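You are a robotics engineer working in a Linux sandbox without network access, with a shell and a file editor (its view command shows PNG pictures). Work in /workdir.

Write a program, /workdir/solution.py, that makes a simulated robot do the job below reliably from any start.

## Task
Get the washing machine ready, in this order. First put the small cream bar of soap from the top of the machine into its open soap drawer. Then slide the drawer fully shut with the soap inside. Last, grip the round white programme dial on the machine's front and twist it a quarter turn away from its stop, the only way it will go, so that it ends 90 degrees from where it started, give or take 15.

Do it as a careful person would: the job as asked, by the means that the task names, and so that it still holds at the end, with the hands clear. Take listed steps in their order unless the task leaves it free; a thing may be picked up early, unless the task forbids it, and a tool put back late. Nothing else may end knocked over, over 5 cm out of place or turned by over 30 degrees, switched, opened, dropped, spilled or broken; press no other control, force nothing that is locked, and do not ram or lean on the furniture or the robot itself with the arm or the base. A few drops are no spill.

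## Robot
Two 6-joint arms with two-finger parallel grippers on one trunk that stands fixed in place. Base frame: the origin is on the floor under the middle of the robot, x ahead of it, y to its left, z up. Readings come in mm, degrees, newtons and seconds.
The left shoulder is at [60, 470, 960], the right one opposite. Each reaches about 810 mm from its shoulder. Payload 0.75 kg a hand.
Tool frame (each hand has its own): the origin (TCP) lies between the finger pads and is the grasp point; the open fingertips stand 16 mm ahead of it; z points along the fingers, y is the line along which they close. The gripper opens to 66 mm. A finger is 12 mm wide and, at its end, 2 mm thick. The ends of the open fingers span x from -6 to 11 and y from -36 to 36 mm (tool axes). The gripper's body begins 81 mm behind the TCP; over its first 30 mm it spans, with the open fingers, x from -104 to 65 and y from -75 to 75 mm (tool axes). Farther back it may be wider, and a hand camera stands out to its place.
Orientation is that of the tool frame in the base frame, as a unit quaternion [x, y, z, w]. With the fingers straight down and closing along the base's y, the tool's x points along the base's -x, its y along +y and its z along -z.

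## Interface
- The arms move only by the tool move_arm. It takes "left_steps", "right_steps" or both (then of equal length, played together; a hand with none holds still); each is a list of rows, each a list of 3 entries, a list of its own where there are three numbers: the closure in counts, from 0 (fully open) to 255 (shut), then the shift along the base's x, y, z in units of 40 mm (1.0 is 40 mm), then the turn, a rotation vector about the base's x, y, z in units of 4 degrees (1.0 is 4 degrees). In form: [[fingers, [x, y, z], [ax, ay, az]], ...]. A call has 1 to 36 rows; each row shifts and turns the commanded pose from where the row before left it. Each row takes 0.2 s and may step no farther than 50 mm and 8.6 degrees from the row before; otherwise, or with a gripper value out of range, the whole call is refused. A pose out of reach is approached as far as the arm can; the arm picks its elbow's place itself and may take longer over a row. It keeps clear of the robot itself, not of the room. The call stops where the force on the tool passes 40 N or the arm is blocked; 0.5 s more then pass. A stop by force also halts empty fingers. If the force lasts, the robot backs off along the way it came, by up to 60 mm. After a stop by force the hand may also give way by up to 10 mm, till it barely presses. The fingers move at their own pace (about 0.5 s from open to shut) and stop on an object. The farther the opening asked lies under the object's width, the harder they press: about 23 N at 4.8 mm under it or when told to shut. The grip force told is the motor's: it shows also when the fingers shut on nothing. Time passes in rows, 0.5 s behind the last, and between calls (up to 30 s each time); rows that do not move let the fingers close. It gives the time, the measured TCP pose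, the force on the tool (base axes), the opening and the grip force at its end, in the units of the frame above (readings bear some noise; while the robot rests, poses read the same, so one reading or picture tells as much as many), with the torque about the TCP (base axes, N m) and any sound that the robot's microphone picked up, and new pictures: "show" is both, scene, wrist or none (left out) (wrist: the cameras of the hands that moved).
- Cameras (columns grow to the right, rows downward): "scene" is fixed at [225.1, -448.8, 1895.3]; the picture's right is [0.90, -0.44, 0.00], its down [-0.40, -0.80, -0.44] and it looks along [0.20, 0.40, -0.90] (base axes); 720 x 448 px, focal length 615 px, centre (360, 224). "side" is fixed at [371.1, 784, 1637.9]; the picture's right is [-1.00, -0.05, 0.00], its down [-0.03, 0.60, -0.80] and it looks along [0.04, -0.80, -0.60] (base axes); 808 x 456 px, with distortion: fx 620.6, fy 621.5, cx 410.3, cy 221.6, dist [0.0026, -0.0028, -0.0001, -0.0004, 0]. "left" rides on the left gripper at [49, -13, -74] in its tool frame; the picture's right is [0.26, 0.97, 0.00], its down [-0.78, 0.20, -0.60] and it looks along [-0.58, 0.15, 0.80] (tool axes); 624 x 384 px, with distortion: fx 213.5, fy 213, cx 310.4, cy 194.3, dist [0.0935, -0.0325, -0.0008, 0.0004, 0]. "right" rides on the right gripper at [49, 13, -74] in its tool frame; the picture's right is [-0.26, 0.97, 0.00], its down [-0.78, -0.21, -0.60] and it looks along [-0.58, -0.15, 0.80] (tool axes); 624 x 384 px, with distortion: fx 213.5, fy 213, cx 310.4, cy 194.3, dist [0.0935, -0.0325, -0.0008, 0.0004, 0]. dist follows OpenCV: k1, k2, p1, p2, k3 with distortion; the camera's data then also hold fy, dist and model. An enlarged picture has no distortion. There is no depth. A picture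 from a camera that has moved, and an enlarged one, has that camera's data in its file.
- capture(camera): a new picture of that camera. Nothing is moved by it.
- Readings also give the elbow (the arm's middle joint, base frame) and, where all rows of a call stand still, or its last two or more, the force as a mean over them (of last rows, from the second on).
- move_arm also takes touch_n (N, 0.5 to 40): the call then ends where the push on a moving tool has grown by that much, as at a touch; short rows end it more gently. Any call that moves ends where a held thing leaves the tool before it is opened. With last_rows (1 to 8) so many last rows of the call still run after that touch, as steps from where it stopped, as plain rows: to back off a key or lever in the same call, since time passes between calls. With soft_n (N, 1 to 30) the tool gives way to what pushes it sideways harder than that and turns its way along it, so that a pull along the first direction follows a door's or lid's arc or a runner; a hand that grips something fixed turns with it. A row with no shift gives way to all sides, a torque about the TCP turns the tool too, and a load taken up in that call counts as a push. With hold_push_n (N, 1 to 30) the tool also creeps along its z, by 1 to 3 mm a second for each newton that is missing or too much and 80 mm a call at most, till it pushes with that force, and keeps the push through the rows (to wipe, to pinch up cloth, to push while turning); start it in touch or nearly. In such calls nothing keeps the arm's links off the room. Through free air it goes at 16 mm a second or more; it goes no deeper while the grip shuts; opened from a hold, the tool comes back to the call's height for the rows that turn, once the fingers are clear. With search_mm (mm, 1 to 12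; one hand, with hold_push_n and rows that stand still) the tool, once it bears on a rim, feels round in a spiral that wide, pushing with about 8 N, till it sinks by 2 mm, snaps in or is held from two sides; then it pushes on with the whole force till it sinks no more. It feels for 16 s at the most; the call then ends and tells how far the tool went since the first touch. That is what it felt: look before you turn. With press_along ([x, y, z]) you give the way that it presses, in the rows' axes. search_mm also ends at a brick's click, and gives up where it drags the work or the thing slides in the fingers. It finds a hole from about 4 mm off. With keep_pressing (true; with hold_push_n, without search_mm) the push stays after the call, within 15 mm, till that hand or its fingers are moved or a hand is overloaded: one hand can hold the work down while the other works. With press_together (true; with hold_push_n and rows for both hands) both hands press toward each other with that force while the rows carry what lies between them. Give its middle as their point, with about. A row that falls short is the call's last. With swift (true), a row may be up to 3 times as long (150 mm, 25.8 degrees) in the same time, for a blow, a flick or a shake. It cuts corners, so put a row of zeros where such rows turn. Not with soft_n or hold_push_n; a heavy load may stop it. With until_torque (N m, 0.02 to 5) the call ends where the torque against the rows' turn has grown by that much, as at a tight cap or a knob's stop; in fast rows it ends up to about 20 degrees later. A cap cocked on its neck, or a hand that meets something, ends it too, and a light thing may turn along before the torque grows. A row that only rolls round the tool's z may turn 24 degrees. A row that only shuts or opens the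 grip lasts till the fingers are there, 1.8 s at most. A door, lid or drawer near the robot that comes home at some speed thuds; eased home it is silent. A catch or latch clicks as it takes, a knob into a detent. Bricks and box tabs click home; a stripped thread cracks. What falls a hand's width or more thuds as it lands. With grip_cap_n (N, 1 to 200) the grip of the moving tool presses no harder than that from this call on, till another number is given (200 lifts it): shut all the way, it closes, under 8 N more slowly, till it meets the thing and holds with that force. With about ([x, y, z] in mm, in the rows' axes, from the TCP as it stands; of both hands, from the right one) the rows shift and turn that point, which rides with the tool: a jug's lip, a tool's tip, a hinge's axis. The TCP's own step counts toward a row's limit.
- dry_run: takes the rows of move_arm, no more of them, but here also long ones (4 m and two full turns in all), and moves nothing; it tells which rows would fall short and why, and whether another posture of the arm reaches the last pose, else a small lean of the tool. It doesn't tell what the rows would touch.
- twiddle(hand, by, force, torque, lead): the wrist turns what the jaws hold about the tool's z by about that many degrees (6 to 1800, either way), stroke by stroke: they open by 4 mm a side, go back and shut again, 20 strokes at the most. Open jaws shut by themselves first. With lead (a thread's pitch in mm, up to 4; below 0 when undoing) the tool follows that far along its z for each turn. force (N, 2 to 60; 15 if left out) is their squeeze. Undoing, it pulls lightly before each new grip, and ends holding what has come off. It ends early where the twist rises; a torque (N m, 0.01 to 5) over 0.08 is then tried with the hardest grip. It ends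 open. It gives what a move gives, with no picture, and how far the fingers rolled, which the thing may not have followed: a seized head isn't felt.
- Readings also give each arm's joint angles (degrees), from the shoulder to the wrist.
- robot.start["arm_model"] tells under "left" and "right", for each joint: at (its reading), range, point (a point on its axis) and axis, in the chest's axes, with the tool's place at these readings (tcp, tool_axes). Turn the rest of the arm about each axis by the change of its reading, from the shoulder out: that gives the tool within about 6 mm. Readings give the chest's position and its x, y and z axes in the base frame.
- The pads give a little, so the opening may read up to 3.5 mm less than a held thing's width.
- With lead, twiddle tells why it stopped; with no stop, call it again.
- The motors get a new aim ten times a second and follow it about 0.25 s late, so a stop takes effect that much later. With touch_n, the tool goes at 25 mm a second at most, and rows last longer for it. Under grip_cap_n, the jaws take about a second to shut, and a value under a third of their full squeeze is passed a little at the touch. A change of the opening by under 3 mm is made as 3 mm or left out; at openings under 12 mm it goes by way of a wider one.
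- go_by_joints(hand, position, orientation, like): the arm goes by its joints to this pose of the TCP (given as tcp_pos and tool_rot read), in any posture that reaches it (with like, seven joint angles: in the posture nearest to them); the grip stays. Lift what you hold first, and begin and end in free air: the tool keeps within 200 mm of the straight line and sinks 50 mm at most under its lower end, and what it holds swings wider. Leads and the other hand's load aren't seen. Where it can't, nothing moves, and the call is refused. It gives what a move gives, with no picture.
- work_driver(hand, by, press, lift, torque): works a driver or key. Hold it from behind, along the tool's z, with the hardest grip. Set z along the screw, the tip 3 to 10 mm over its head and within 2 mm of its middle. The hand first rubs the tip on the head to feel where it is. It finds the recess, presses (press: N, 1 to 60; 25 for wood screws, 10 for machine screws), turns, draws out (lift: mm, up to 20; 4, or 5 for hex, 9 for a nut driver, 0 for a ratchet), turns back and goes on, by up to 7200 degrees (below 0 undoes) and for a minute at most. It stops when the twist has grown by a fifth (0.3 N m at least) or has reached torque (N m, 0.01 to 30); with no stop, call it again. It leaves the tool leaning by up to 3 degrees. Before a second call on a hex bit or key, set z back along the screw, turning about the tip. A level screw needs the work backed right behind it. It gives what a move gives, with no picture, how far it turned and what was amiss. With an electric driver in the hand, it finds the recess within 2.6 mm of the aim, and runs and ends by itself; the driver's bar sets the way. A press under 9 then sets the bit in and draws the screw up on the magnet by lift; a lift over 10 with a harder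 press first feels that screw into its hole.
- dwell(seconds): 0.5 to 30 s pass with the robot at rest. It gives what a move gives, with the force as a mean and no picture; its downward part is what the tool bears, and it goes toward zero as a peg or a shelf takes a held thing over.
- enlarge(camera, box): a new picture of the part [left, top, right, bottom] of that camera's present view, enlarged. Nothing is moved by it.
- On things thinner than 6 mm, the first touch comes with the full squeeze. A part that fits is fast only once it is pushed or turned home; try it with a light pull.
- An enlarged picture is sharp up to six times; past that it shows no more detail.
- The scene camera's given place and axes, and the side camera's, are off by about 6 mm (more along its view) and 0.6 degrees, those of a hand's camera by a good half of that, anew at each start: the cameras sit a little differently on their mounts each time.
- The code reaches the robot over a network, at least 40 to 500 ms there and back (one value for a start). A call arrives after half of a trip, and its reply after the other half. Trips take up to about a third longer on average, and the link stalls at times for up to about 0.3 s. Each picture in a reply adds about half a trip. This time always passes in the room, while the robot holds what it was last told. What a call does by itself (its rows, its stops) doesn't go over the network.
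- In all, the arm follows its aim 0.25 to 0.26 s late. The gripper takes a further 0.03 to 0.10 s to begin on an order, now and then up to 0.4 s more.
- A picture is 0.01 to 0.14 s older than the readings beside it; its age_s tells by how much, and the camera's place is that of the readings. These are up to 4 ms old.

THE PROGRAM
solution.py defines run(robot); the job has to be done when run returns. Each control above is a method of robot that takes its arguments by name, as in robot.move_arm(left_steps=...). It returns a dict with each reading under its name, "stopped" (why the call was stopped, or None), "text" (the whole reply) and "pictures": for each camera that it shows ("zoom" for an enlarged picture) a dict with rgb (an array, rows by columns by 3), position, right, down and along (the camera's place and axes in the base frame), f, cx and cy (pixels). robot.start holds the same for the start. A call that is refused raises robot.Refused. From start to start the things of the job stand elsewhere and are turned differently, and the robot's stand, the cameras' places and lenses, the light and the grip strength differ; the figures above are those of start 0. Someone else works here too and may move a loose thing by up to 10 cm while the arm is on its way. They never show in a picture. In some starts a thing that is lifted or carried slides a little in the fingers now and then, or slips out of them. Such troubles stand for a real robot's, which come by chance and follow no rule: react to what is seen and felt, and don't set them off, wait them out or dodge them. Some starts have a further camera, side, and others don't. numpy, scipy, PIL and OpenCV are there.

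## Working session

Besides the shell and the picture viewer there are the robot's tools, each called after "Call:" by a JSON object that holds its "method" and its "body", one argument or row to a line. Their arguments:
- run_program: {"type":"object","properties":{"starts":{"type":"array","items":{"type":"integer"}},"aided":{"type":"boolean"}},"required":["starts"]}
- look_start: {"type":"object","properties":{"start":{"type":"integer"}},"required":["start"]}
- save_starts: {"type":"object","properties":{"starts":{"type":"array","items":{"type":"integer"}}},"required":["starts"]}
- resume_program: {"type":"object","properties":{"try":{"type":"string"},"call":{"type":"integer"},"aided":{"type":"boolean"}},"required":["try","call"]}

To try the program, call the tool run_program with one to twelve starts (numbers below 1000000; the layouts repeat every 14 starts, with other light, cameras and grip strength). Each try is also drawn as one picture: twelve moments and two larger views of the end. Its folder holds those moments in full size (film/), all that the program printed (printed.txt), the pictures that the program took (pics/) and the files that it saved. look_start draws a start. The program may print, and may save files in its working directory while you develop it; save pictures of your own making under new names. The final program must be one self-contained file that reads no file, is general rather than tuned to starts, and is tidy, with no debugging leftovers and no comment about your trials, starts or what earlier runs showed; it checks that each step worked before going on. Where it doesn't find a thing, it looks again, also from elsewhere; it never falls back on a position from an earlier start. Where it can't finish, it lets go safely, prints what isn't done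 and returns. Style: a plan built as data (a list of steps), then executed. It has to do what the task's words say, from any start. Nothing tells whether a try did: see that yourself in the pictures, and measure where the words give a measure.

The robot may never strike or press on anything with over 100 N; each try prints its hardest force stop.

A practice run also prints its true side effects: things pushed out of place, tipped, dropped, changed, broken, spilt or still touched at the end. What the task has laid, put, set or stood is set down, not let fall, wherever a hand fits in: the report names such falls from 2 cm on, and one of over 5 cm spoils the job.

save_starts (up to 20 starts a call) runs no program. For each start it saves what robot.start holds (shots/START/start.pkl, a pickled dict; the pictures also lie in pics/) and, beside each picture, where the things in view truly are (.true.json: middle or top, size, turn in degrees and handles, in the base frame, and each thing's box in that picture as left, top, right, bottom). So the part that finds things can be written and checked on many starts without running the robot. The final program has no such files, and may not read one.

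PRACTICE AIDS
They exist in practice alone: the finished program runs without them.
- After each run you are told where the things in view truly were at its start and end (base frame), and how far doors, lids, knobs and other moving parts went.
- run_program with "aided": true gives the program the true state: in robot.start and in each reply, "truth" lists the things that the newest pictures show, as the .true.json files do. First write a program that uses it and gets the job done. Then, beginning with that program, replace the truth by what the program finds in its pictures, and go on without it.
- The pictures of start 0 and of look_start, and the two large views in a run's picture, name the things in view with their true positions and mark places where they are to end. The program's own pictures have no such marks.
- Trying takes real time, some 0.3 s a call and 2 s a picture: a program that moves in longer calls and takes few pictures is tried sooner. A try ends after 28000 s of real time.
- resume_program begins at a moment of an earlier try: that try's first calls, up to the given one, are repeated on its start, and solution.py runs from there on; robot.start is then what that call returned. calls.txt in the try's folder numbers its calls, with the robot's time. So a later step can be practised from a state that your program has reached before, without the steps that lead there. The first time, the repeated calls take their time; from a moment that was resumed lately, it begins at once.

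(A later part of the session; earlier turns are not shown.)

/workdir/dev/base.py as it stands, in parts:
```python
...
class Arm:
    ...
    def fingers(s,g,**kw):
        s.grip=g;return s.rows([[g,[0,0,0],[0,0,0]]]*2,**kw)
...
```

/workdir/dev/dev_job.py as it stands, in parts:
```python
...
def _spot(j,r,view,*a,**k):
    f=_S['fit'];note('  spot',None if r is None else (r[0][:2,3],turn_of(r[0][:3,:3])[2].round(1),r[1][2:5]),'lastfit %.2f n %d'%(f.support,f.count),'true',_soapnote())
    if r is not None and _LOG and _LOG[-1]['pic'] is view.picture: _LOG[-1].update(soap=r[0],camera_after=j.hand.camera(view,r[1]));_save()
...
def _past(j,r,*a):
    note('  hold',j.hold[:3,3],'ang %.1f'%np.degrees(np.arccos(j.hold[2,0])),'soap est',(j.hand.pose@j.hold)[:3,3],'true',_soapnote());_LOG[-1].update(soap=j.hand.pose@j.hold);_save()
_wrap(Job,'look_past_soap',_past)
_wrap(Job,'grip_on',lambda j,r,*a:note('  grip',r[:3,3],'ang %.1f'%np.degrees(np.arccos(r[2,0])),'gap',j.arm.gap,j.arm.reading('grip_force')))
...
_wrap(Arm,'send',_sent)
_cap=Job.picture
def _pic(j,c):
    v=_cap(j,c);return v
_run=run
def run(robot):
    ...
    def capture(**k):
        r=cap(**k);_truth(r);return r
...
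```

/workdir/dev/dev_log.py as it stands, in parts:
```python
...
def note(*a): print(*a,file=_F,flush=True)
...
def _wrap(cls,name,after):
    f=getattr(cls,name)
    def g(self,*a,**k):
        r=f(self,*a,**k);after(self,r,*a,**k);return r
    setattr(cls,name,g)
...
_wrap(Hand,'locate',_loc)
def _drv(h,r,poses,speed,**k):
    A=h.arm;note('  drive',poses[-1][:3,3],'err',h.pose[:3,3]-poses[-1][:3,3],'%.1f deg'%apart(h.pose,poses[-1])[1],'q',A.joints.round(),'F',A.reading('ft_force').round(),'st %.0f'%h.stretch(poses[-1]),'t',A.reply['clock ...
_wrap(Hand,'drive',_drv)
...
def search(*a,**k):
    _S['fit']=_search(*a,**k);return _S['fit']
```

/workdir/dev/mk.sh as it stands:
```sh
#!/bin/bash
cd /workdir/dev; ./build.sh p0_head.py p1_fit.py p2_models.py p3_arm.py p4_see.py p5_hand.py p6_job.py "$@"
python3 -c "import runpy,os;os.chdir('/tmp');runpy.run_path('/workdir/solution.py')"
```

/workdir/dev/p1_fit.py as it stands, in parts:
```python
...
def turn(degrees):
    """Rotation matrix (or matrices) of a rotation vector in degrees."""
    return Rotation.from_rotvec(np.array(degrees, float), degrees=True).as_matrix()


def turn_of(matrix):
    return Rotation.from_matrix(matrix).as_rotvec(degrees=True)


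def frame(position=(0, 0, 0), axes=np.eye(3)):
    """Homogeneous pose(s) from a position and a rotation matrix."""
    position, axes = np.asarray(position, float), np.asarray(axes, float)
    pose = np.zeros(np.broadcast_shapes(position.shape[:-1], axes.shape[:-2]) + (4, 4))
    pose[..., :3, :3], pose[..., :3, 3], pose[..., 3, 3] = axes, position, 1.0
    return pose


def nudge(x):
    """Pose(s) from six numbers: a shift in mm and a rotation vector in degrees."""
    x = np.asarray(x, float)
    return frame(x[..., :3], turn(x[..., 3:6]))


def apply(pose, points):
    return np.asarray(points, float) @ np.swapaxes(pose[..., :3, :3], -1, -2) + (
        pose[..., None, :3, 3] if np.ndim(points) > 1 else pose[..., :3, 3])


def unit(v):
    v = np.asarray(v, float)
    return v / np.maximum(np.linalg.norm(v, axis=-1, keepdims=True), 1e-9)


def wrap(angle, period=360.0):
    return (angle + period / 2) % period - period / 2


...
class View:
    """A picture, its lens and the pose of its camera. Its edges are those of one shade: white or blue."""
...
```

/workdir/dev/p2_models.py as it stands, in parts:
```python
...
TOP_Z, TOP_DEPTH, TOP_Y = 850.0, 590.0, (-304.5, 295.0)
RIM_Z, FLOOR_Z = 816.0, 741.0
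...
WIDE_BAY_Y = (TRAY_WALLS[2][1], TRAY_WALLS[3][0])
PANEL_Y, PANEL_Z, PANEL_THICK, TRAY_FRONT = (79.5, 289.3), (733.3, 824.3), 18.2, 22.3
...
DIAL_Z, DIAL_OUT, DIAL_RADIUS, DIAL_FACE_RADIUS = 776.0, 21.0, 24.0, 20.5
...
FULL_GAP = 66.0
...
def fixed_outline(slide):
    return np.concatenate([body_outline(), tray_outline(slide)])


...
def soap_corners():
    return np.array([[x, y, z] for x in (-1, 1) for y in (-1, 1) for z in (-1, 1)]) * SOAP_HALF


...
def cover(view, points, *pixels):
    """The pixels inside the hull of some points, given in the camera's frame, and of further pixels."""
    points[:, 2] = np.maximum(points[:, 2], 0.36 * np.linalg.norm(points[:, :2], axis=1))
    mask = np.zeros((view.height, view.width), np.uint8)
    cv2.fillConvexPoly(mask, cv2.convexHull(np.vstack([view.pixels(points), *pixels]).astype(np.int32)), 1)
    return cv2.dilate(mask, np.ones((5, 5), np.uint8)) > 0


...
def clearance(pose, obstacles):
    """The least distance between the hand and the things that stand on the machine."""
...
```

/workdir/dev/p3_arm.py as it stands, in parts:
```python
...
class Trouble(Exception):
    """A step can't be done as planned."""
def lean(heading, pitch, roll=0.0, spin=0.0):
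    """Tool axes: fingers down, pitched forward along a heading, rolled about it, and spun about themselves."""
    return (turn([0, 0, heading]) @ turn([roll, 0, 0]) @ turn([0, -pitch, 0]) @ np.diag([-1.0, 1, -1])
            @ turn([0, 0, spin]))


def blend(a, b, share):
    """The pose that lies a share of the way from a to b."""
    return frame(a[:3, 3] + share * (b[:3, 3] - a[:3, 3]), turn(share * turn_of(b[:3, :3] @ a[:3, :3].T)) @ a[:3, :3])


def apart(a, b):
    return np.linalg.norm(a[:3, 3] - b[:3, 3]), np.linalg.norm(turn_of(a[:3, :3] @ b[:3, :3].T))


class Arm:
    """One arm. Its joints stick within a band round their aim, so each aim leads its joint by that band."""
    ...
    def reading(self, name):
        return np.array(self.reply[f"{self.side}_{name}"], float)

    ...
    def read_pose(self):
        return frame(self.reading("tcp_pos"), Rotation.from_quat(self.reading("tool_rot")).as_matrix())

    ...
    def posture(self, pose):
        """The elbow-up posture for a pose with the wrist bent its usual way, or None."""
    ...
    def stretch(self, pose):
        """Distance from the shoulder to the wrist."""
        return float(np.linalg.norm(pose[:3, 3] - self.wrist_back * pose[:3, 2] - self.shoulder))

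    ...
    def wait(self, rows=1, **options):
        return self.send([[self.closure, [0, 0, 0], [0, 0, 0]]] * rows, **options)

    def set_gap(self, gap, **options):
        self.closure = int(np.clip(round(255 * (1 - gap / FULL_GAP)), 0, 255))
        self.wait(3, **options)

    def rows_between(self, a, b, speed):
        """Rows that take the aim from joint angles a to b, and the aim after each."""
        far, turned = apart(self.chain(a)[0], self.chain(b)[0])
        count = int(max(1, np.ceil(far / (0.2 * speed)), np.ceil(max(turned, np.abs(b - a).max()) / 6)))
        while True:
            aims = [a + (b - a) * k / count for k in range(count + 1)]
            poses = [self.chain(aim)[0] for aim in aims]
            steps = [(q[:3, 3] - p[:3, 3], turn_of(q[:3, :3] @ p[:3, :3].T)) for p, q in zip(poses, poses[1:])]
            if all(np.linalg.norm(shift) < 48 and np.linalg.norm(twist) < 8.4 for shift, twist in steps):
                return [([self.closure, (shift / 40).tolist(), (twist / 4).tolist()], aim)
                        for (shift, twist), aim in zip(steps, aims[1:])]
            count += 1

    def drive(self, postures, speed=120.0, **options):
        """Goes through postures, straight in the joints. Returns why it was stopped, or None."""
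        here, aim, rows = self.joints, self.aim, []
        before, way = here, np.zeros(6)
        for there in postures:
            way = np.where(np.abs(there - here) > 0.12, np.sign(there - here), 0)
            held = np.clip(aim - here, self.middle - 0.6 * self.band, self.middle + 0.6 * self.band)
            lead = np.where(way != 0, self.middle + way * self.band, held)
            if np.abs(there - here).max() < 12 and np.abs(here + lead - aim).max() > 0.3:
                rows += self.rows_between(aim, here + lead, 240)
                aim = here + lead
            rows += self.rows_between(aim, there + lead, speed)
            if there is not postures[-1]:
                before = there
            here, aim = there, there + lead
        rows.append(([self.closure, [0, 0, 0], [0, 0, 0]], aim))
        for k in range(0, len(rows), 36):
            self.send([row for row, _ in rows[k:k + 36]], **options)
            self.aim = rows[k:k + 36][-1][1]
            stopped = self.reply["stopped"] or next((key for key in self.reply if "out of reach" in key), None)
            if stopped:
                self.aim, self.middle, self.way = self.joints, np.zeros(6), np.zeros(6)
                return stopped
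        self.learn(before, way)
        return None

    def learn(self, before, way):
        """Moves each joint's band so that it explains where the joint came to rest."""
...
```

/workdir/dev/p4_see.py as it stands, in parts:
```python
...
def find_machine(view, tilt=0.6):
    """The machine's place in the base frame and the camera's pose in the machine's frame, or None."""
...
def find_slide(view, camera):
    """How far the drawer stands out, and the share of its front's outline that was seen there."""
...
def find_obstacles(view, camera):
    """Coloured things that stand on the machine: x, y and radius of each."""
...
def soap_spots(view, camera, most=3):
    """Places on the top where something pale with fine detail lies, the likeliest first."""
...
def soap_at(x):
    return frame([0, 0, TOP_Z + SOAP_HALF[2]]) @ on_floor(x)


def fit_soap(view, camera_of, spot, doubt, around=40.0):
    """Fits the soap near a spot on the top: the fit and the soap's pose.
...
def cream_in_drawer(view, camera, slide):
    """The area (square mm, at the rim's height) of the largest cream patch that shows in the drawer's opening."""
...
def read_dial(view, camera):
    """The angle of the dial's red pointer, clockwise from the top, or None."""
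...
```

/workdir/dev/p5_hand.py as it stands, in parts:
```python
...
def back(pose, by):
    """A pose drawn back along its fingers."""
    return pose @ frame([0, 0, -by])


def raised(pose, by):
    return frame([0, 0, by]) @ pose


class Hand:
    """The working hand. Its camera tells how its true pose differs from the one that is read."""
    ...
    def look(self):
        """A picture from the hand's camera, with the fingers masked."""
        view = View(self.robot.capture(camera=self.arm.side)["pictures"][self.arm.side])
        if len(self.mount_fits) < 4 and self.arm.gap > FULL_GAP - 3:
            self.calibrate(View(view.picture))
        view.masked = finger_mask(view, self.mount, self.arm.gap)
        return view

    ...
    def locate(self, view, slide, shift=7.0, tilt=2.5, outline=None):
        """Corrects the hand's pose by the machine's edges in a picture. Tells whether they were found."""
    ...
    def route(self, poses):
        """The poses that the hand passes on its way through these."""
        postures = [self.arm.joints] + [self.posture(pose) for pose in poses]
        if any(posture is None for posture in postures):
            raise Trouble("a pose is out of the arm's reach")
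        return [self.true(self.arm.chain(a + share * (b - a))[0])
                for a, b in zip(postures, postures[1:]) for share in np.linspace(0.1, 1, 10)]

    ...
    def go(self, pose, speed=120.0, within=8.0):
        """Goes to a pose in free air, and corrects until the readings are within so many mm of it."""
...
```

```bash
cd /workdir/dev; python3 - <<'E'
import re
s=open('p3_arm.py').read()
s=s.replace('''def blend(a, b, share):
    """The pose that lies a share of the way from a to b."""
    return frame(a[:3, 3] + share * (b[:3, 3] - a[:3, 3]), turn(share * turn_of(b[:3, :3] @ a[:3, :3].T)) @ a[:3, :3])


''','')
s=s.replace('''    def rows_between(self''','''    def press(self, direction, newtons, rows):
        """Lets the tool creep along a direction of the base frame until it pushes with a force."""
        self.wait(rows, hold_push_n=newtons, press_along=direction.tolist())
        self.restart_aim()

    def restart_aim(self):
        self.aim, self.middle, self.way = self.joints, np.zeros(6), np.zeros(6)

    def rows_between(self''')
s=s.replace('''def drive(self, postures, speed=120.0, **options):''','''def drive(self, postures, speed=120.0, touching=False, **options):''')
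s=s.replace('''                self.aim, self.middle, self.way = self.joints, np.zeros(6), np.zeros(6)
                return stopped
        self.learn(before, way)
''','''                self.restart_aim()
                return stopped
        if touching:
            self.way = np.zeros(6)
        else:
            self.learn(before, way)
''')
open('p3_arm.py','w').write(s)
E
cat > p6_job.py <<'E'
# ---------------------------------------------------------------- the job

PARKED = {"left": frame([300, 640, 1130], lean(20, 15)), "right": frame([280, -700, 1120], lean(0, 10))}
TOP_LOOKOUTS = [frame([-60, y, 1020], lean(heading, 14)) for y, heading in ((-30, 15), (-170, 10), (40, 45))]
FRONT_LOOKOUTS = [frame([-45, 110, 950], lean(35, 20)), frame([-70, 60, 930], lean(30, 25))]
DIAL_TURN = 90.0


class Touch(NamedTuple):
    """A way to go at the soap: take it, fetch it nearer, or swing it round. The pose is the hand's, in the soap's frame."""
    kind: str
    pose: np.ndarray


def grips(kind, pitches):
    """Grips across the soap towards one end, so that its other end reaches down into the drawer."""
    return [(0.8 * (pitch - pitches[0]) + 2.5 * abs(roll),
             Touch(kind, frame(axes=turn([0, 0, end])) @ frame([-16, 0, 11.5 + 0.45 * abs(roll)], lean(0, pitch, roll))))
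            for end in (0, 180) for pitch in pitches for roll in (0, 4, -4, 8, -8)]


def swings():
    """Places beside one end of the soap, from which a push turns that end away from the robot."""
    return [(0, Touch("swing", frame(axes=turn([0, 0, end])) @ frame([26 - slant / 5, -50 * side, 14], lean(side * (90 - slant), 45))))
            for end in (0, 180) for side in (1, -1) for slant in (0, 15, 30)]


class Job:
    """What is known of the room, and the steps of the job. Poses are in the machine's frame."""

    def __init__(self, robot):
        self.robot, self.arm = robot, Arm(robot, "right")
        self.arms = {"left": Arm(robot, "left"), "right": self.arm}
        self.hand = self.slide = self.hold = self.dial_start = None
        self.obstacles, self.fixed_cameras = np.zeros((0, 3)), {}
        self.stretch_limit, self.push, self.dial_way, self.regrips = 588.0, 8.0, 1, 2
        self.let_go = self.stowed = self.shut = self.dial_set = self.clear = False

    # -- looking

    def picture(self, camera):
        return View(self.robot.capture(camera=camera)["pictures"][camera])

    def park(self, side):
        arm = self.arms[side]
        arm.drive([arm.posture(PARKED[side])], 200)

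    def survey(self):
        """Finds the machine, how far its drawer stands out, and what stands on it."""
        self.park("left")
        self.park("right")
        for name in ("scene", "side", "right"):
            if name not in self.robot.start["pictures"]:
                continue
            if name == "right":
                self.arm.drive([self.arm.posture(frame([330, -200, 1120], lean(20, 10)))], 200)
            view = self.picture(name)
            found = find_machine(view, 2.5 if name == "right" else 0.6)
            if found:
                break
        else:
            raise Trouble("no camera shows the machine")
        machine, camera = found
        if name != "right":
            self.fixed_cameras[name] = camera
        self.slide, self.obstacles = find_slide(view, camera)[0], find_obstacles(view, camera)
        self.hand = Hand(self.robot, self.arm, machine)

    def spot_soap(self, view, camera_of, spots, doubt, around=40.0):
        """The soap's pose and the change that it asks of the camera's, or None."""
        found = [fit_soap(view, camera_of, spot, doubt, around) for spot in spots]
        found = [(fit, soap) for fit, soap in found if fit.support > 0.58 and fit.count >= 40]
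        if found:
            fit, soap = max(found, key=lambda pair: pair[0].merit)
            return soap, fit.x
        return None

    def find_soap(self):
        """Looks for the soap on the top, from several places if need be."""
        hand = self.hand
        for lookout in TOP_LOOKOUTS:
            self.travel(lookout, speed=200, within=25)
            view = hand.look()
            hand.locate(view, self.slide, 12, 3)
            found = self.spot_soap(view, lambda x: hand.camera(view, x), soap_spots(view, hand.camera(view), 2), (2, 0.5))
            if found:
                return found[0]
            for name, camera in self.fixed_cameras.items():
                view = self.picture(name)
                found = self.spot_soap(view, lambda x: camera @ nudge(0 * x), soap_spots(view, camera), (1, 1))
                if found:
                    return found[0]
        raise Trouble("the soap is not to be seen on the machine")

    def see_soap_again(self, soap, around, doubt):
        """The soap's pose, if it still lies about there. The hand's height and tilt are corrected by it."""
        hand, view = self.hand, self.hand.look()
        found = self.spot_soap(view, lambda x: hand.camera(view, x), [soap[:2, 3]], doubt, around)
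        if not found or np.linalg.norm(found[0][:2, 3] - soap[:2, 3]) > 1.3 * around:
            raise Trouble("the soap is no longer seen where it lay")
        hand.error = hand.error + found[1]
        return found[0] if found[0][:3, 0] @ soap[:3, 0] > 0 else found[0] @ frame(axes=turn([0, 0, 180]))

    # -- moving

    def travel(self, pose, speed=120.0, within=15.0):
        """Goes to a pose, by a higher way where the straight one passes too near to something."""
        hand = self.hand
        room = min(20.0, clearance(hand.pose, self.obstacles) - 2, clearance(pose, self.obstacles) - 2)
        for rise in (0, 40, 80, 120):
            detour = [raised(back(end, 0.5 * rise), 0.6 * rise) for end in (hand.pose, pose)] if rise else []
            if min(clearance(passed, self.obstacles) for passed in hand.route(detour + [pose])) >= room:
                break
        else:
            raise Trouble("something stands in the hand's way")
        if detour:
            hand.drive(detour, speed)
        hand.go(pose, speed, within)

    def back_off(self):
        """Lets go of anything but the soap, and draws the hand back into free air."""
        if not self.has_soap():
            self.let_go, self.hold = self.let_go or self.hold is not None, None
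            self.arm.set_gap(FULL_GAP)
        if self.hand and self.hand.pose[2, 3] < TOP_Z + 90:
            drawn = back(self.hand.pose, 40)
            self.hand.drive([drawn, raised(drawn, 35)], 80)

    def holding(self):
        return self.arm.closure == 255 and 38 < self.arm.gap < 54

    def has_soap(self):
        return self.hold is not None and self.holding()

    # -- taking the soap

    def shoulder(self):
        return apply(np.linalg.inv(self.hand.machine), self.arm.shoulder)[:2]

    def choose_touch(self, soap):
        """The best way to go at the soap where it lies."""
        hand, rated = self.hand, []
        for extra, options in ((0, grips("take", (36, 39, 42))), (60, grips("fetch", (46, 50, 54, 57))), (200, swings())):
            for cost, touch in options:
                pose = soap @ touch.pose
                room = min(clearance(back(pose, by), self.obstacles) for by in (0, 50, 100))
                if hand.stretch(pose) > self.stretch_limit or room < 8:
                    continue
                if touch.kind == "swing":
                    away, end = unit(soap[:2, 3] - self.shoulder()), (soap @ frame(touch.pose[:3, 3] * [1, 0, 0]))[:2, 3]
                    cost = -30 * unit(end - soap[:2, 3]) @ away - 60 * unit(pose[:2, 2]) @ away
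                rated.append((extra + cost + max(0, hand.stretch(pose) - 550) + 2 * max(0, 30 - room), touch))
        for _, touch in sorted(rated, key=lambda pair: pair[0]):
            if all(hand.posture(back(soap @ touch.pose, by)) is not None for by in (0, 110)):
                return touch
        raise Trouble("the soap lies where the hand can't get at it")

    def close_in(self, soap):
        """Brings the hand to the soap in stages and looks at each. Returns the touch and the soap's pose."""
        self.travel(raised(back(soap @ self.choose_touch(soap).pose, 100), 20), 150)
        soap = self.see_soap_again(soap, 45, (10, 3))
        touch = self.choose_touch(soap)
        self.travel(back(soap @ touch.pose, 48), 80, 5)
        soap = self.see_soap_again(soap, 16, (4, 1.2))
        if touch.kind == "swing":
            self.arm.set_gap(0)
        self.hand.go(soap @ touch.pose, 40, 3)
        return touch, soap if touch.kind == "swing" else self.see_soap_again(soap, 10, (2, 0.5))

    def take_soap(self):
        """One go at the soap. It ends lifted in a grip that suits the drawer, or lying better for the next go."""
        hand = self.hand
        if self.let_go and self.soap_in_drawer():
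            return
        touch, soap = self.close_in(self.find_soap())
        self.let_go = False
        if touch.kind == "swing":
            hand.drive([frame(-56 * np.sign(touch.pose[1, 3]) * soap[:3, 1]) @ soap @ touch.pose], 40, touching=True)
            hand.go(raised(back(hand.pose, 40), 40), 100, 25)
            self.arm.set_gap(FULL_GAP)
            return
        self.arm.set_gap(0)
        self.arm.wait(2)
        if not self.holding():
            raise Trouble("the fingers did not close on the soap's sides")
        self.hold = self.grip_on(soap)
        hand.go(raised(back(hand.pose, 20), 15), 60, 12)
        self.check_grip()
        if touch.kind == "fetch":
            self.lay_soap_near()

    def grip_on(self, soap):
        """The soap's pose in the tool frame, once the fingers have squared and centred it."""
        hold = np.linalg.inv(self.hand.pose) @ soap
        along = unit(hold[:3, 0] * [1, 0, 1] * np.sign(hold[2, 0]))
        return frame(hold[:3, 3] * [1, 0, 1], np.column_stack([along, [0, 1, 0], np.cross(along, [0, 1, 0])]))

    def check_grip(self):
        if not self.has_soap():
            raise Trouble("the soap slipped out of the fingers")

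    def see_hold(self):
        """Checks how the soap sits in the fingers. Returns the picture, with the soap masked."""
        hand, view = self.hand, self.hand.look()
        self.arm.wait()
        self.check_grip()
        fit = search(view.blue, soap_silhouette, lambda x: np.linalg.inv(hand.mount) @ nudge(x) @ self.hold,
                     [9, 1, 9, 1, 12, 1], 8, tries=16)
        if fit.support > 0.6:
            self.hold = hand.mount @ fit.pose
        view.masked = view.masked | cover(view, apply(np.linalg.inv(hand.mount) @ self.hold, soap_corners()))
        return view

    def lay_soap_near(self):
        """Lays the held soap on a free place near the top's front edge, pointing away from the robot."""
        hand, places = self.hand, []
        for y in (-40, -100, 20, -160):
            way = np.array([85, y]) - self.shoulder()
            places.append(soap_at([85, y, np.degrees(np.arctan2(way[1], way[0])) + 12]))
        place = max(places, key=lambda soap: min(clearance(soap @ np.linalg.inv(self.hold), self.obstacles), 45))
        self.travel(raised(place @ np.linalg.inv(self.hold), 30), 80, 6)
        hand.locate(self.see_hold(), self.slide, 5, 1.5)
        hand.drive([place @ np.linalg.inv(self.hold)], 30, touching=True)
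        self.hold = None
        self.back_off()

    # -- stowing the soap

    def over_drawer(self, y, z, pitch):
        return frame([TRAY_FRONT - self.slide + 63, y, z], lean(90, pitch, -10, 180))

    def over_bay(self, pitch, height):
        """The hand's pose with the soap's lower end at a height in or over the wide bay."""
        low = apply(frame(axes=self.over_drawer(0, 0, pitch)[:3, :3]) @ self.hold, soap_corners()).min(0)
        lowest = RIM_Z + 5 - 81 * np.cos(np.radians(pitch)) + 104 * np.sin(np.radians(pitch))
        return self.over_drawer(WIDE_BAY_Y[0] + max(9 - low[1], 32), max(height - low[2], lowest), pitch)

    def stow_soap(self):
        """Carries the soap over the top and the drawer, and sets it down on one end in the wide bay."""
        hand, gripped = self.hand, self.hold
        for pose in (frame([45, 0, 912], lean(25, 32)), frame([45, 15, 945], lean(60, 32, 0, 180))):
            self.travel(pose, 120, 20)
            self.check_grip()
        self.see_hold()
        if self.regrips and apart(self.hold, gripped)[0] > 8:
            self.regrips -= 1
            self.lay_soap_near()
            raise Trouble("the soap slid in the fingers, and is laid down for a new grip")
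        self.travel(frame([-75, 130, 915], lean(90, 33, -10, 180)), 120, 20)
        located = hand.locate(self.see_hold(), self.slide, 10, 3)
        hand.go(self.over_bay(33, RIM_Z + 18), 80, 5)
        if not hand.locate(self.see_hold(), self.slide, 5, 1.5) and not located:
            raise Trouble("the hand's camera doesn't find the drawer")
        hand.go(self.over_bay(27, FLOOR_Z + 35), 50, 4)
        hand.locate(self.see_hold(), self.slide, 3, 1)
        place = self.over_bay(26, FLOOR_Z)
        for _ in range(2):
            if hand.pose[2, 3] > place[2, 3] + 5:
                hand.drive([place], 25, touching=True)
        self.arm.set_gap(self.arm.gap + 12)
        self.hold, self.let_go = None, True
        hand.go(self.over_drawer(place[1, 3], 900, 30), 50, 15)
        if not self.soap_in_drawer():
            raise Trouble("the soap is not to be seen in the drawer")

    def soap_in_drawer(self):
        """Looks down into the drawer, from two places if need be."""
        self.arm.set_gap(FULL_GAP)
        for y in (215, 165):
            self.travel(self.over_drawer(y, 900, 30), 100, 20)
            view = self.hand.look()
            self.stowed = self.see_drawer(view, 8, 2.5) and cream_in_drawer(view, self.hand.camera(view), self.slide) > 120
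            if self.stowed:
                break
        return self.stowed

    # -- the drawer

    def see_drawer(self, view, shift, tilt):
        """Finds the hand by the machine's fixed edges, and then how far the drawer stands out."""
        if not self.hand.locate(view, self.slide, shift, tilt, fixed_outline(self.slide)):
            return False
        slide, support = find_slide(view, self.hand.camera(view))
        if support > 0.2:
            self.slide = slide
        return support > 0.2

    def pushing(self, slide, off=0.0):
        """The hand's pose with its shut fingertips on the drawer's front. It leans more as the machine comes nearer."""
        return frame([-slide - off - 15, 140, 806], lean(10, float(np.interp(slide, [25, 170], [60, 5]))))

    def shut_drawer(self):
        """Slides the drawer most of the way in, eases it home with a set force, and looks whether it is flush."""
        hand, start = self.hand, self.pushing(self.slide, 14)
        self.travel(raised(start, 80), 120, 8)
        hand.locate(hand.look(), self.slide, 8, 2.5)
        self.arm.set_gap(0)
        hand.go(raised(start, 45), 80, 6)
        hand.go(start, 50, 8)
        if self.slide > 30:
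            hand.drive([self.pushing(slide) for slide in np.linspace(self.slide, 25, 8)], 60)
        self.arm.press(hand.machine[:3, 0], self.push, 20)
        self.slide, self.push = max(0.0, -hand.pose[0, 3] - 15), self.push + 6
        drawn = frame([-30, 0, 10]) @ hand.pose
        hand.drive([drawn, raised(drawn, 70)], 80)
        self.arm.set_gap(FULL_GAP)
        for lookout in FRONT_LOOKOUTS:
            self.travel(lookout, 120, 15)
            if self.see_drawer(hand.look(), 10, 3):
                self.shut = self.slide <= 2
                break
        if not self.shut:
            raise Trouble("the drawer is not seen to be shut")

    # -- the dial

    def at_dial(self, off=0.0, pitch=74.0):
        """The hand's pose with the middle of its pads on the dial's axis."""
        return frame([-12 - off, 0, DIAL_Z], lean(0, pitch, 0, 180)) @ frame([-2, 0, -8])

    def see_dial(self):
        """How far the dial's pointer stands from where it was first seen."""
        hand = self.hand
        for off, pitch in ((32, 74), (42, 66)):
            hand.go(self.at_dial(off, pitch), 100, 6)
            view = hand.look()
            angle = read_dial(view, hand.camera(view)) if hand.locate(view, self.slide, 4, 1.5) else None
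            if angle is not None:
                self.dial_start = angle if self.dial_start is None else self.dial_start
                return wrap(angle - self.dial_start)
        raise Trouble("the dial's pointer is not to be seen")

    def turn_dial(self):
        hand = self.hand
        self.travel(raised(self.at_dial(50, 58), 30), 120, 8)
        hand.locate(hand.look(), self.slide, 9, 3)
        turned = self.see_dial()
        for _ in range(3):
            rest = self.dial_way * DIAL_TURN - turned
            if abs(rest) > 7:
                blocked = self.twist(rest)
                turned = self.see_dial()
                if blocked and abs(turned) < 6:
                    self.dial_way = -self.dial_way
        self.dial_set = abs(abs(turned) - DIAL_TURN) <= 10
        if not self.dial_set:
            raise Trouble(f"the dial stands {abs(turned):.0f} degrees from where it started")

    def twist(self, by):
        """Grips the dial, rolls the hand about its axis, and lets go. Tells whether the dial resisted."""
        hand, stopped = self.hand, None
        hand.go(self.at_dial(18), 50, 3)
        hand.go(self.at_dial(), 30, 3)
        self.arm.set_gap(0)
        self.arm.wait(2)
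        if self.holding():
            gripped = frame([0, 0, -DIAL_Z]) @ hand.pose
            stopped = hand.drive([frame([0, 0, DIAL_Z], turn([angle, 0, 0])) @ gripped
                                  for angle in np.linspace(0, by, 2 + int(abs(by) / 4))[1:]], 40, touching=True, until_torque=0.8)
        self.arm.set_gap(FULL_GAP)
        hand.go(frame([-32, 0, 0]) @ hand.pose, 40, 12)
        return bool(stopped)

    # -- the end

    def withdraw(self):
        self.travel(frame([-110, -30, 960], lean(10, 35, 0, 180)), 120, 30)
        self.clear = True

    def give_up(self):
        """Lays down what is held, and takes the hand away."""
        if self.has_soap():
            self.travel(frame([45, 15, 945], lean(60, 32, 0, 180)), 120, 20)
            self.lay_soap_near()
        if self.hand:
            self.withdraw()


# ---------------------------------------------------------------- the plan

class Step(NamedTuple):
    name: str
    act: Callable
    done: Callable
    tries: int


PLAN = [
    Step("find the washing machine", Job.survey, lambda job: job.hand is not None, 2),
    Step("take the soap", Job.take_soap, lambda job: job.has_soap() or job.stowed, 12),
    Step("put the soap into the drawer", Job.stow_soap, lambda job: job.stowed, 7),
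    Step("shut the drawer", Job.shut_drawer, lambda job: job.shut, 3),
    Step("turn the dial a quarter turn", Job.turn_dial, lambda job: job.dial_set, 3),
    Step("take the hand away", Job.withdraw, lambda job: job.clear, 2),
]


def attempt(job, name, act):
    """Runs an action, and tells whether it ended without trouble."""
    try:
        act(job)
    except (Trouble, job.robot.Refused) as trouble:
        print(f"{name}: {trouble}")
        return False
    return True


def run(robot):
    """Works on the first step of the plan that isn't done, until none is left or one has used up its tries."""
    job, tries = Job(robot), Counter()
    while left := [step for step in PLAN if not step.done(job)]:
        step = left[0]
        tries[step.name] += 1
        if tries[step.name] > step.tries:
            attempt(job, "let go", Job.give_up)
            print("Not done:", "; ".join(step.name for step in PLAN if not step.done(job)))
            return
        if not attempt(job, step.name, step.act):
            attempt(job, "back off", Job.back_off)
    print("The soap is in the drawer, the drawer is shut and the dial is turned.")
E
cat > p0_head.py <<'E'
from collections import Counter
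from functools import cached_property
from typing import Callable, NamedTuple

import cv2
import numpy as np
from scipy.spatial.transform import Rotation

E
python3 - <<'E'
s=open('/workdir/dev/dev_job.py').read()
s=s.replace("_wrap(Job,'look_past_soap',_past)","_wrap(Job,'see_hold',_past)")
s=s.replace("_cap=Job.picture\ndef _pic(j,c):\n    v=_cap(j,c);return v\n","""_wrap(Arm,'press',lambda A,r,d,n,rows:note('  press',n,'tcp',A.read_pose[:3,3],'F',A.reading('ft_force'),'t',A.reply['clock'],A.reply['text'][:260]))
_attempt=attempt
def attempt(job,name,act):
    note('==',name);r=_attempt(job,name,act)
    if not r: note('== FAILED',name)
    return r
_print=print
def print(*a,**k):
    _print(*a,**k)
    if 'file' not in k: _print('PRINT',*a,file=_F,flush=True)
""")
s=s.replace("'lastfit %.2f n %d'%(f.support,f.count)","'lastfit %.2f n %d'%(f.support,f.count)").replace("note('  hold',j.hold[:3,3],","note('  hold',j.hold[:3,3],'sup %.2f'%_S['fit'].support,")
open('/workdir/dev/dev_job.py','w').write(s)
s=open('/workdir/dev/dev_log.py').read()
s=s.replace("def _drv(h,r,poses,speed,**k):","def _drv(h,r,poses,speed,**k):").replace("r or '',","(r or '')[:90],")
open('/workdir/dev/dev_log.py','w').write(s)
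E
./mk.sh dev_log.py dev_job.py && echo ok
```

```text
ok
```

Call:
{"method": "run_program", "body": {
  "starts": [1,3,5,6],
  "aided": true
}}

```text
start 1: the program ran to its end; ended at 102 s after 45 calls; force stops 0; side effects: none; picture: runs/011_start1/film.png
truly, at the start (base frame, mm): guest soap middle [726.0, -195.0, 860.0], turned 82.0 degrees; washing machine soap drawer middle [387.0, 15.0, 770.0], slid to 170.0 (shut 0.0, open 200.0); washing machine program dial middle [466.0, -165.0, 776.0], turned to 0.0 degrees (shut 0.0, open 315.0); washing machine power button middle [474.0, -320.0, 760.0], slid to -0.0 (shut 0.0, open 2.0); washing machine start button middle [474.0, -425.0, 760.0], slid to -0.0 (shut 0.0, open 2.0); washing powder cup middle [635.0, 81.0, 905.0], turned -90.0 degrees
truly, at the end (base frame, mm): guest soap middle [788.0, -170.0, 860.0], turned 86.0 degrees; washing machine soap drawer middle [387.0, 15.0, 770.0], slid to 170.0 (shut 0.0, open 200.0); washing machine program dial middle [466.0, -165.0, 776.0], turned to 0.0 degrees (shut 0.0, open 315.0); washing machine power button middle [474.0, -320.0, 760.0], slid to -0.0 (shut 0.0, open 2.0); washing machine start button middle [474.0, -425.0, 760.0], slid to -0.0 (shut 0.0, open 2.0); washing powder cup middle [635.0, 81.0, 905.0], turned -90.0 degrees
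truly, parts that move: washing machine soap drawer slides from 0 (shut) to 200 (open) mm: 170 at the start, 170 to 170 on the way, 170 at the end; washing machine program dial turns from 0 (shut) to 315 (open) degrees: 0 at the start, 0 to 0 on the way, 0 at the end; washing machine power button slides from 0 (shut) to 2 (open) mm: -0 at the start, -0 to -0 on the way, -0 at the end; washing machine start button slides from 0 (shut) to 2 (open) mm: -0 at the start, -0 to -0 on the way, -0 at the end
take the soap: the soap is no longer seen where it lay
take the soap: the soap lies where the hand can't get at it
take the soap: the soap lies where the hand can't get at it
take the soap: the soap lies where the hand can't get at it
take the soap: the soap lies where the hand can't get at it
take the soap: the soap lies where the hand can't get at it
take the soap: the soap lies where the hand can't get at it
take the soap: the soap lies where the hand can't get at it
take the soap: the soap lies where the hand can't get at it
take the soap: the soap lies where the hand can't get at it
take the soap: the soap lies where the hand can't get at it
take the soap: the soap lies where the hand can't get at it
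Not done: take the soap; put the soap into the drawer; shut the drawer; turn the dial a quarter turn

start 3: the program ran to its end; ended at 135 s after 61 calls; force stops 0; side effects: none; picture: runs/011_start3/film.png
truly, at the start (base frame, mm): guest soap middle [636.0, -283.0, 860.0], turned 120.0 degrees; washing machine soap drawer middle [437.0, 16.0, 770.0], slid to 170.0 (shut 0.0, open 200.0); washing machine program dial middle [516.0, -165.0, 776.0], turned to 0.0 degrees (shut 0.0, open 315.0); washing powder cup middle [557.0, 10.0, 905.0], turned -90.0 degrees
truly, at the end (base frame, mm): guest soap middle [614.0, 57.0, 751.0], turned -1.0 degrees; washing machine soap drawer middle [607.0, 16.0, 770.0], slid to -0.0 (shut 0.0, open 200.0); washing machine program dial middle [516.0, -165.0, 776.0], turned to 89.4 degrees (shut 0.0, open 315.0); washing machine power button middle [524.0, -320.0, 760.0], slid to -0.0 (shut 0.0, open 2.0); washing powder cup middle [557.0, 10.0, 905.0], turned -90.0 degrees; washing machine start button middle [524.0, -425.0, 760.0], slid to -0.0 (shut 0.0, open 2.0)
truly, parts that move: washing machine soap drawer slides from 0 (shut) to 200 (open) mm: 170 at the start, -0 to 171.3 on the way, -0 at the end; washing machine program dial turns from 0 (shut) to 315 (open) degrees: 0 at the start, 0 to 92.9 on the way, 89.4 at the end; washing machine power button slides from 0 (shut) to 2 (open) mm: -0 at the start, -0 to -0 on the way, -0 at the end; washing machine start button slides from 0 (shut) to 2 (open) mm: -0 at the start, -0 to -0 on the way, -0 at the end; washing machine door turns from 0 (shut) to 130 (open) degrees: 0 at the start, 0 to 0 on the way, 0 at the end
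The soap is in the drawer, the drawer is shut and the dial is turned.

start 5: the program ran to its end; ended at 138 s after 64 calls; force stops 0; side effects: none; picture: runs/011_start5/film.png
truly, at the start (base frame, mm): guest soap middle [644.0, -184.0, 860.0], turned -34.0 degrees; washing machine soap drawer middle [387.0, 15.0, 770.0], slid to 170.0 (shut 0.0, open 200.0); washing machine program dial middle [466.0, -165.0, 776.0], turned to 0.0 degrees (shut 0.0, open 315.0); washing powder cup middle [635.0, 72.0, 905.0], turned -90.0 degrees; washing machine power button middle [474.0, -320.0, 760.0], slid to -0.0 (shut 0.0, open 2.0); washing machine start button middle [474.0, -425.0, 760.0], slid to -0.0 (shut 0.0, open 2.0)
truly, at the end (base frame, mm): guest soap middle [569.0, 58.0, 751.0], turned 179.0 degrees; washing machine soap drawer middle [557.0, 15.0, 770.0], slid to -0.0 (shut 0.0, open 200.0); washing machine program dial middle [466.0, -165.0, 776.0], turned to 89.4 degrees (shut 0.0, open 315.0); washing machine power button middle [474.0, -320.0, 760.0], slid to -0.0 (shut 0.0, open 2.0); washing machine start button middle [474.0, -425.0, 760.0], slid to -0.0 (shut 0.0, open 2.0); washing powder cup middle [635.0, 72.0, 905.0], turned -90.0 degrees
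truly, parts that move: washing machine soap drawer slides from 0 (shut) to 200 (open) mm: 170 at the start, -0 to 170 on the way, -0 at the end; washing machine program dial turns from 0 (shut) to 315 (open) degrees: 0 at the start, 0 to 92.9 on the way, 89.4 at the end; washing machine power button slides from 0 (shut) to 2 (open) mm: -0 at the start, -0 to -0 on the way, -0 at the end; washing machine start button slides from 0 (shut) to 2 (open) mm: -0 at the start, -0 to -0 on the way, -0 at the end; washing machine door turns from 0 (shut) to 130 (open) degrees: 0 at the start, 0 to 0 on the way, 0 at the end
The soap is in the drawer, the drawer is shut and the dial is turned.

start 6: the program ran to its end; ended at 137 s after 64 calls; force stops 0; side effects: none; picture: runs/011_start6/film.png
truly, at the start (base frame, mm): guest soap middle [571.0, -103.0, 860.0], turned -56.0 degrees; washing machine soap drawer middle [387.0, 16.0, 770.0], slid to 170.0 (shut 0.0, open 200.0); washing machine program dial middle [466.0, -165.0, 776.0], turned to 0.0 degrees (shut 0.0, open 315.0); washing powder cup middle [529.0, 10.0, 905.0], turned -90.0 degrees; washing machine power button middle [474.0, -320.0, 760.0], slid to -0.0 (shut 0.0, open 2.0)
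truly, at the end (base frame, mm): guest soap middle [567.0, 60.0, 751.0], turned 179.0 degrees; washing machine soap drawer middle [557.0, 16.0, 770.0], slid to -0.0 (shut 0.0, open 200.0); washing machine program dial middle [466.0, -165.0, 776.0], turned to 90.0 degrees (shut 0.0, open 315.0); washing machine power button middle [474.0, -320.0, 760.0], slid to -0.0 (shut 0.0, open 2.0); washing powder cup middle [529.0, 10.0, 905.0], turned -90.0 degrees; washing machine start button middle [474.0, -425.0, 760.0], slid to -0.0 (shut 0.0, open 2.0)
truly, parts that move: washing machine soap drawer slides from 0 (shut) to 200 (open) mm: 170 at the start, -0 to 170 on the way, -0 at the end; washing machine program dial turns from 0 (shut) to 315 (open) degrees: 0 at the start, 0 to 91.6 on the way, 90 at the end; washing machine power button slides from 0 (shut) to 2 (open) mm: -0 at the start, -0 to -0 on the way, -0 at the end; washing machine start button slides from 0 (shut) to 2 (open) mm: -0 at the start, -0 to -0 on the way, -0 at the end; washing machine door turns from 0 (shut) to 130 (open) degrees: 0 at the start, 0 to 0 on the way, 0 at the end
The soap is in the drawer, the drawer is shut and the dial is turned.
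```

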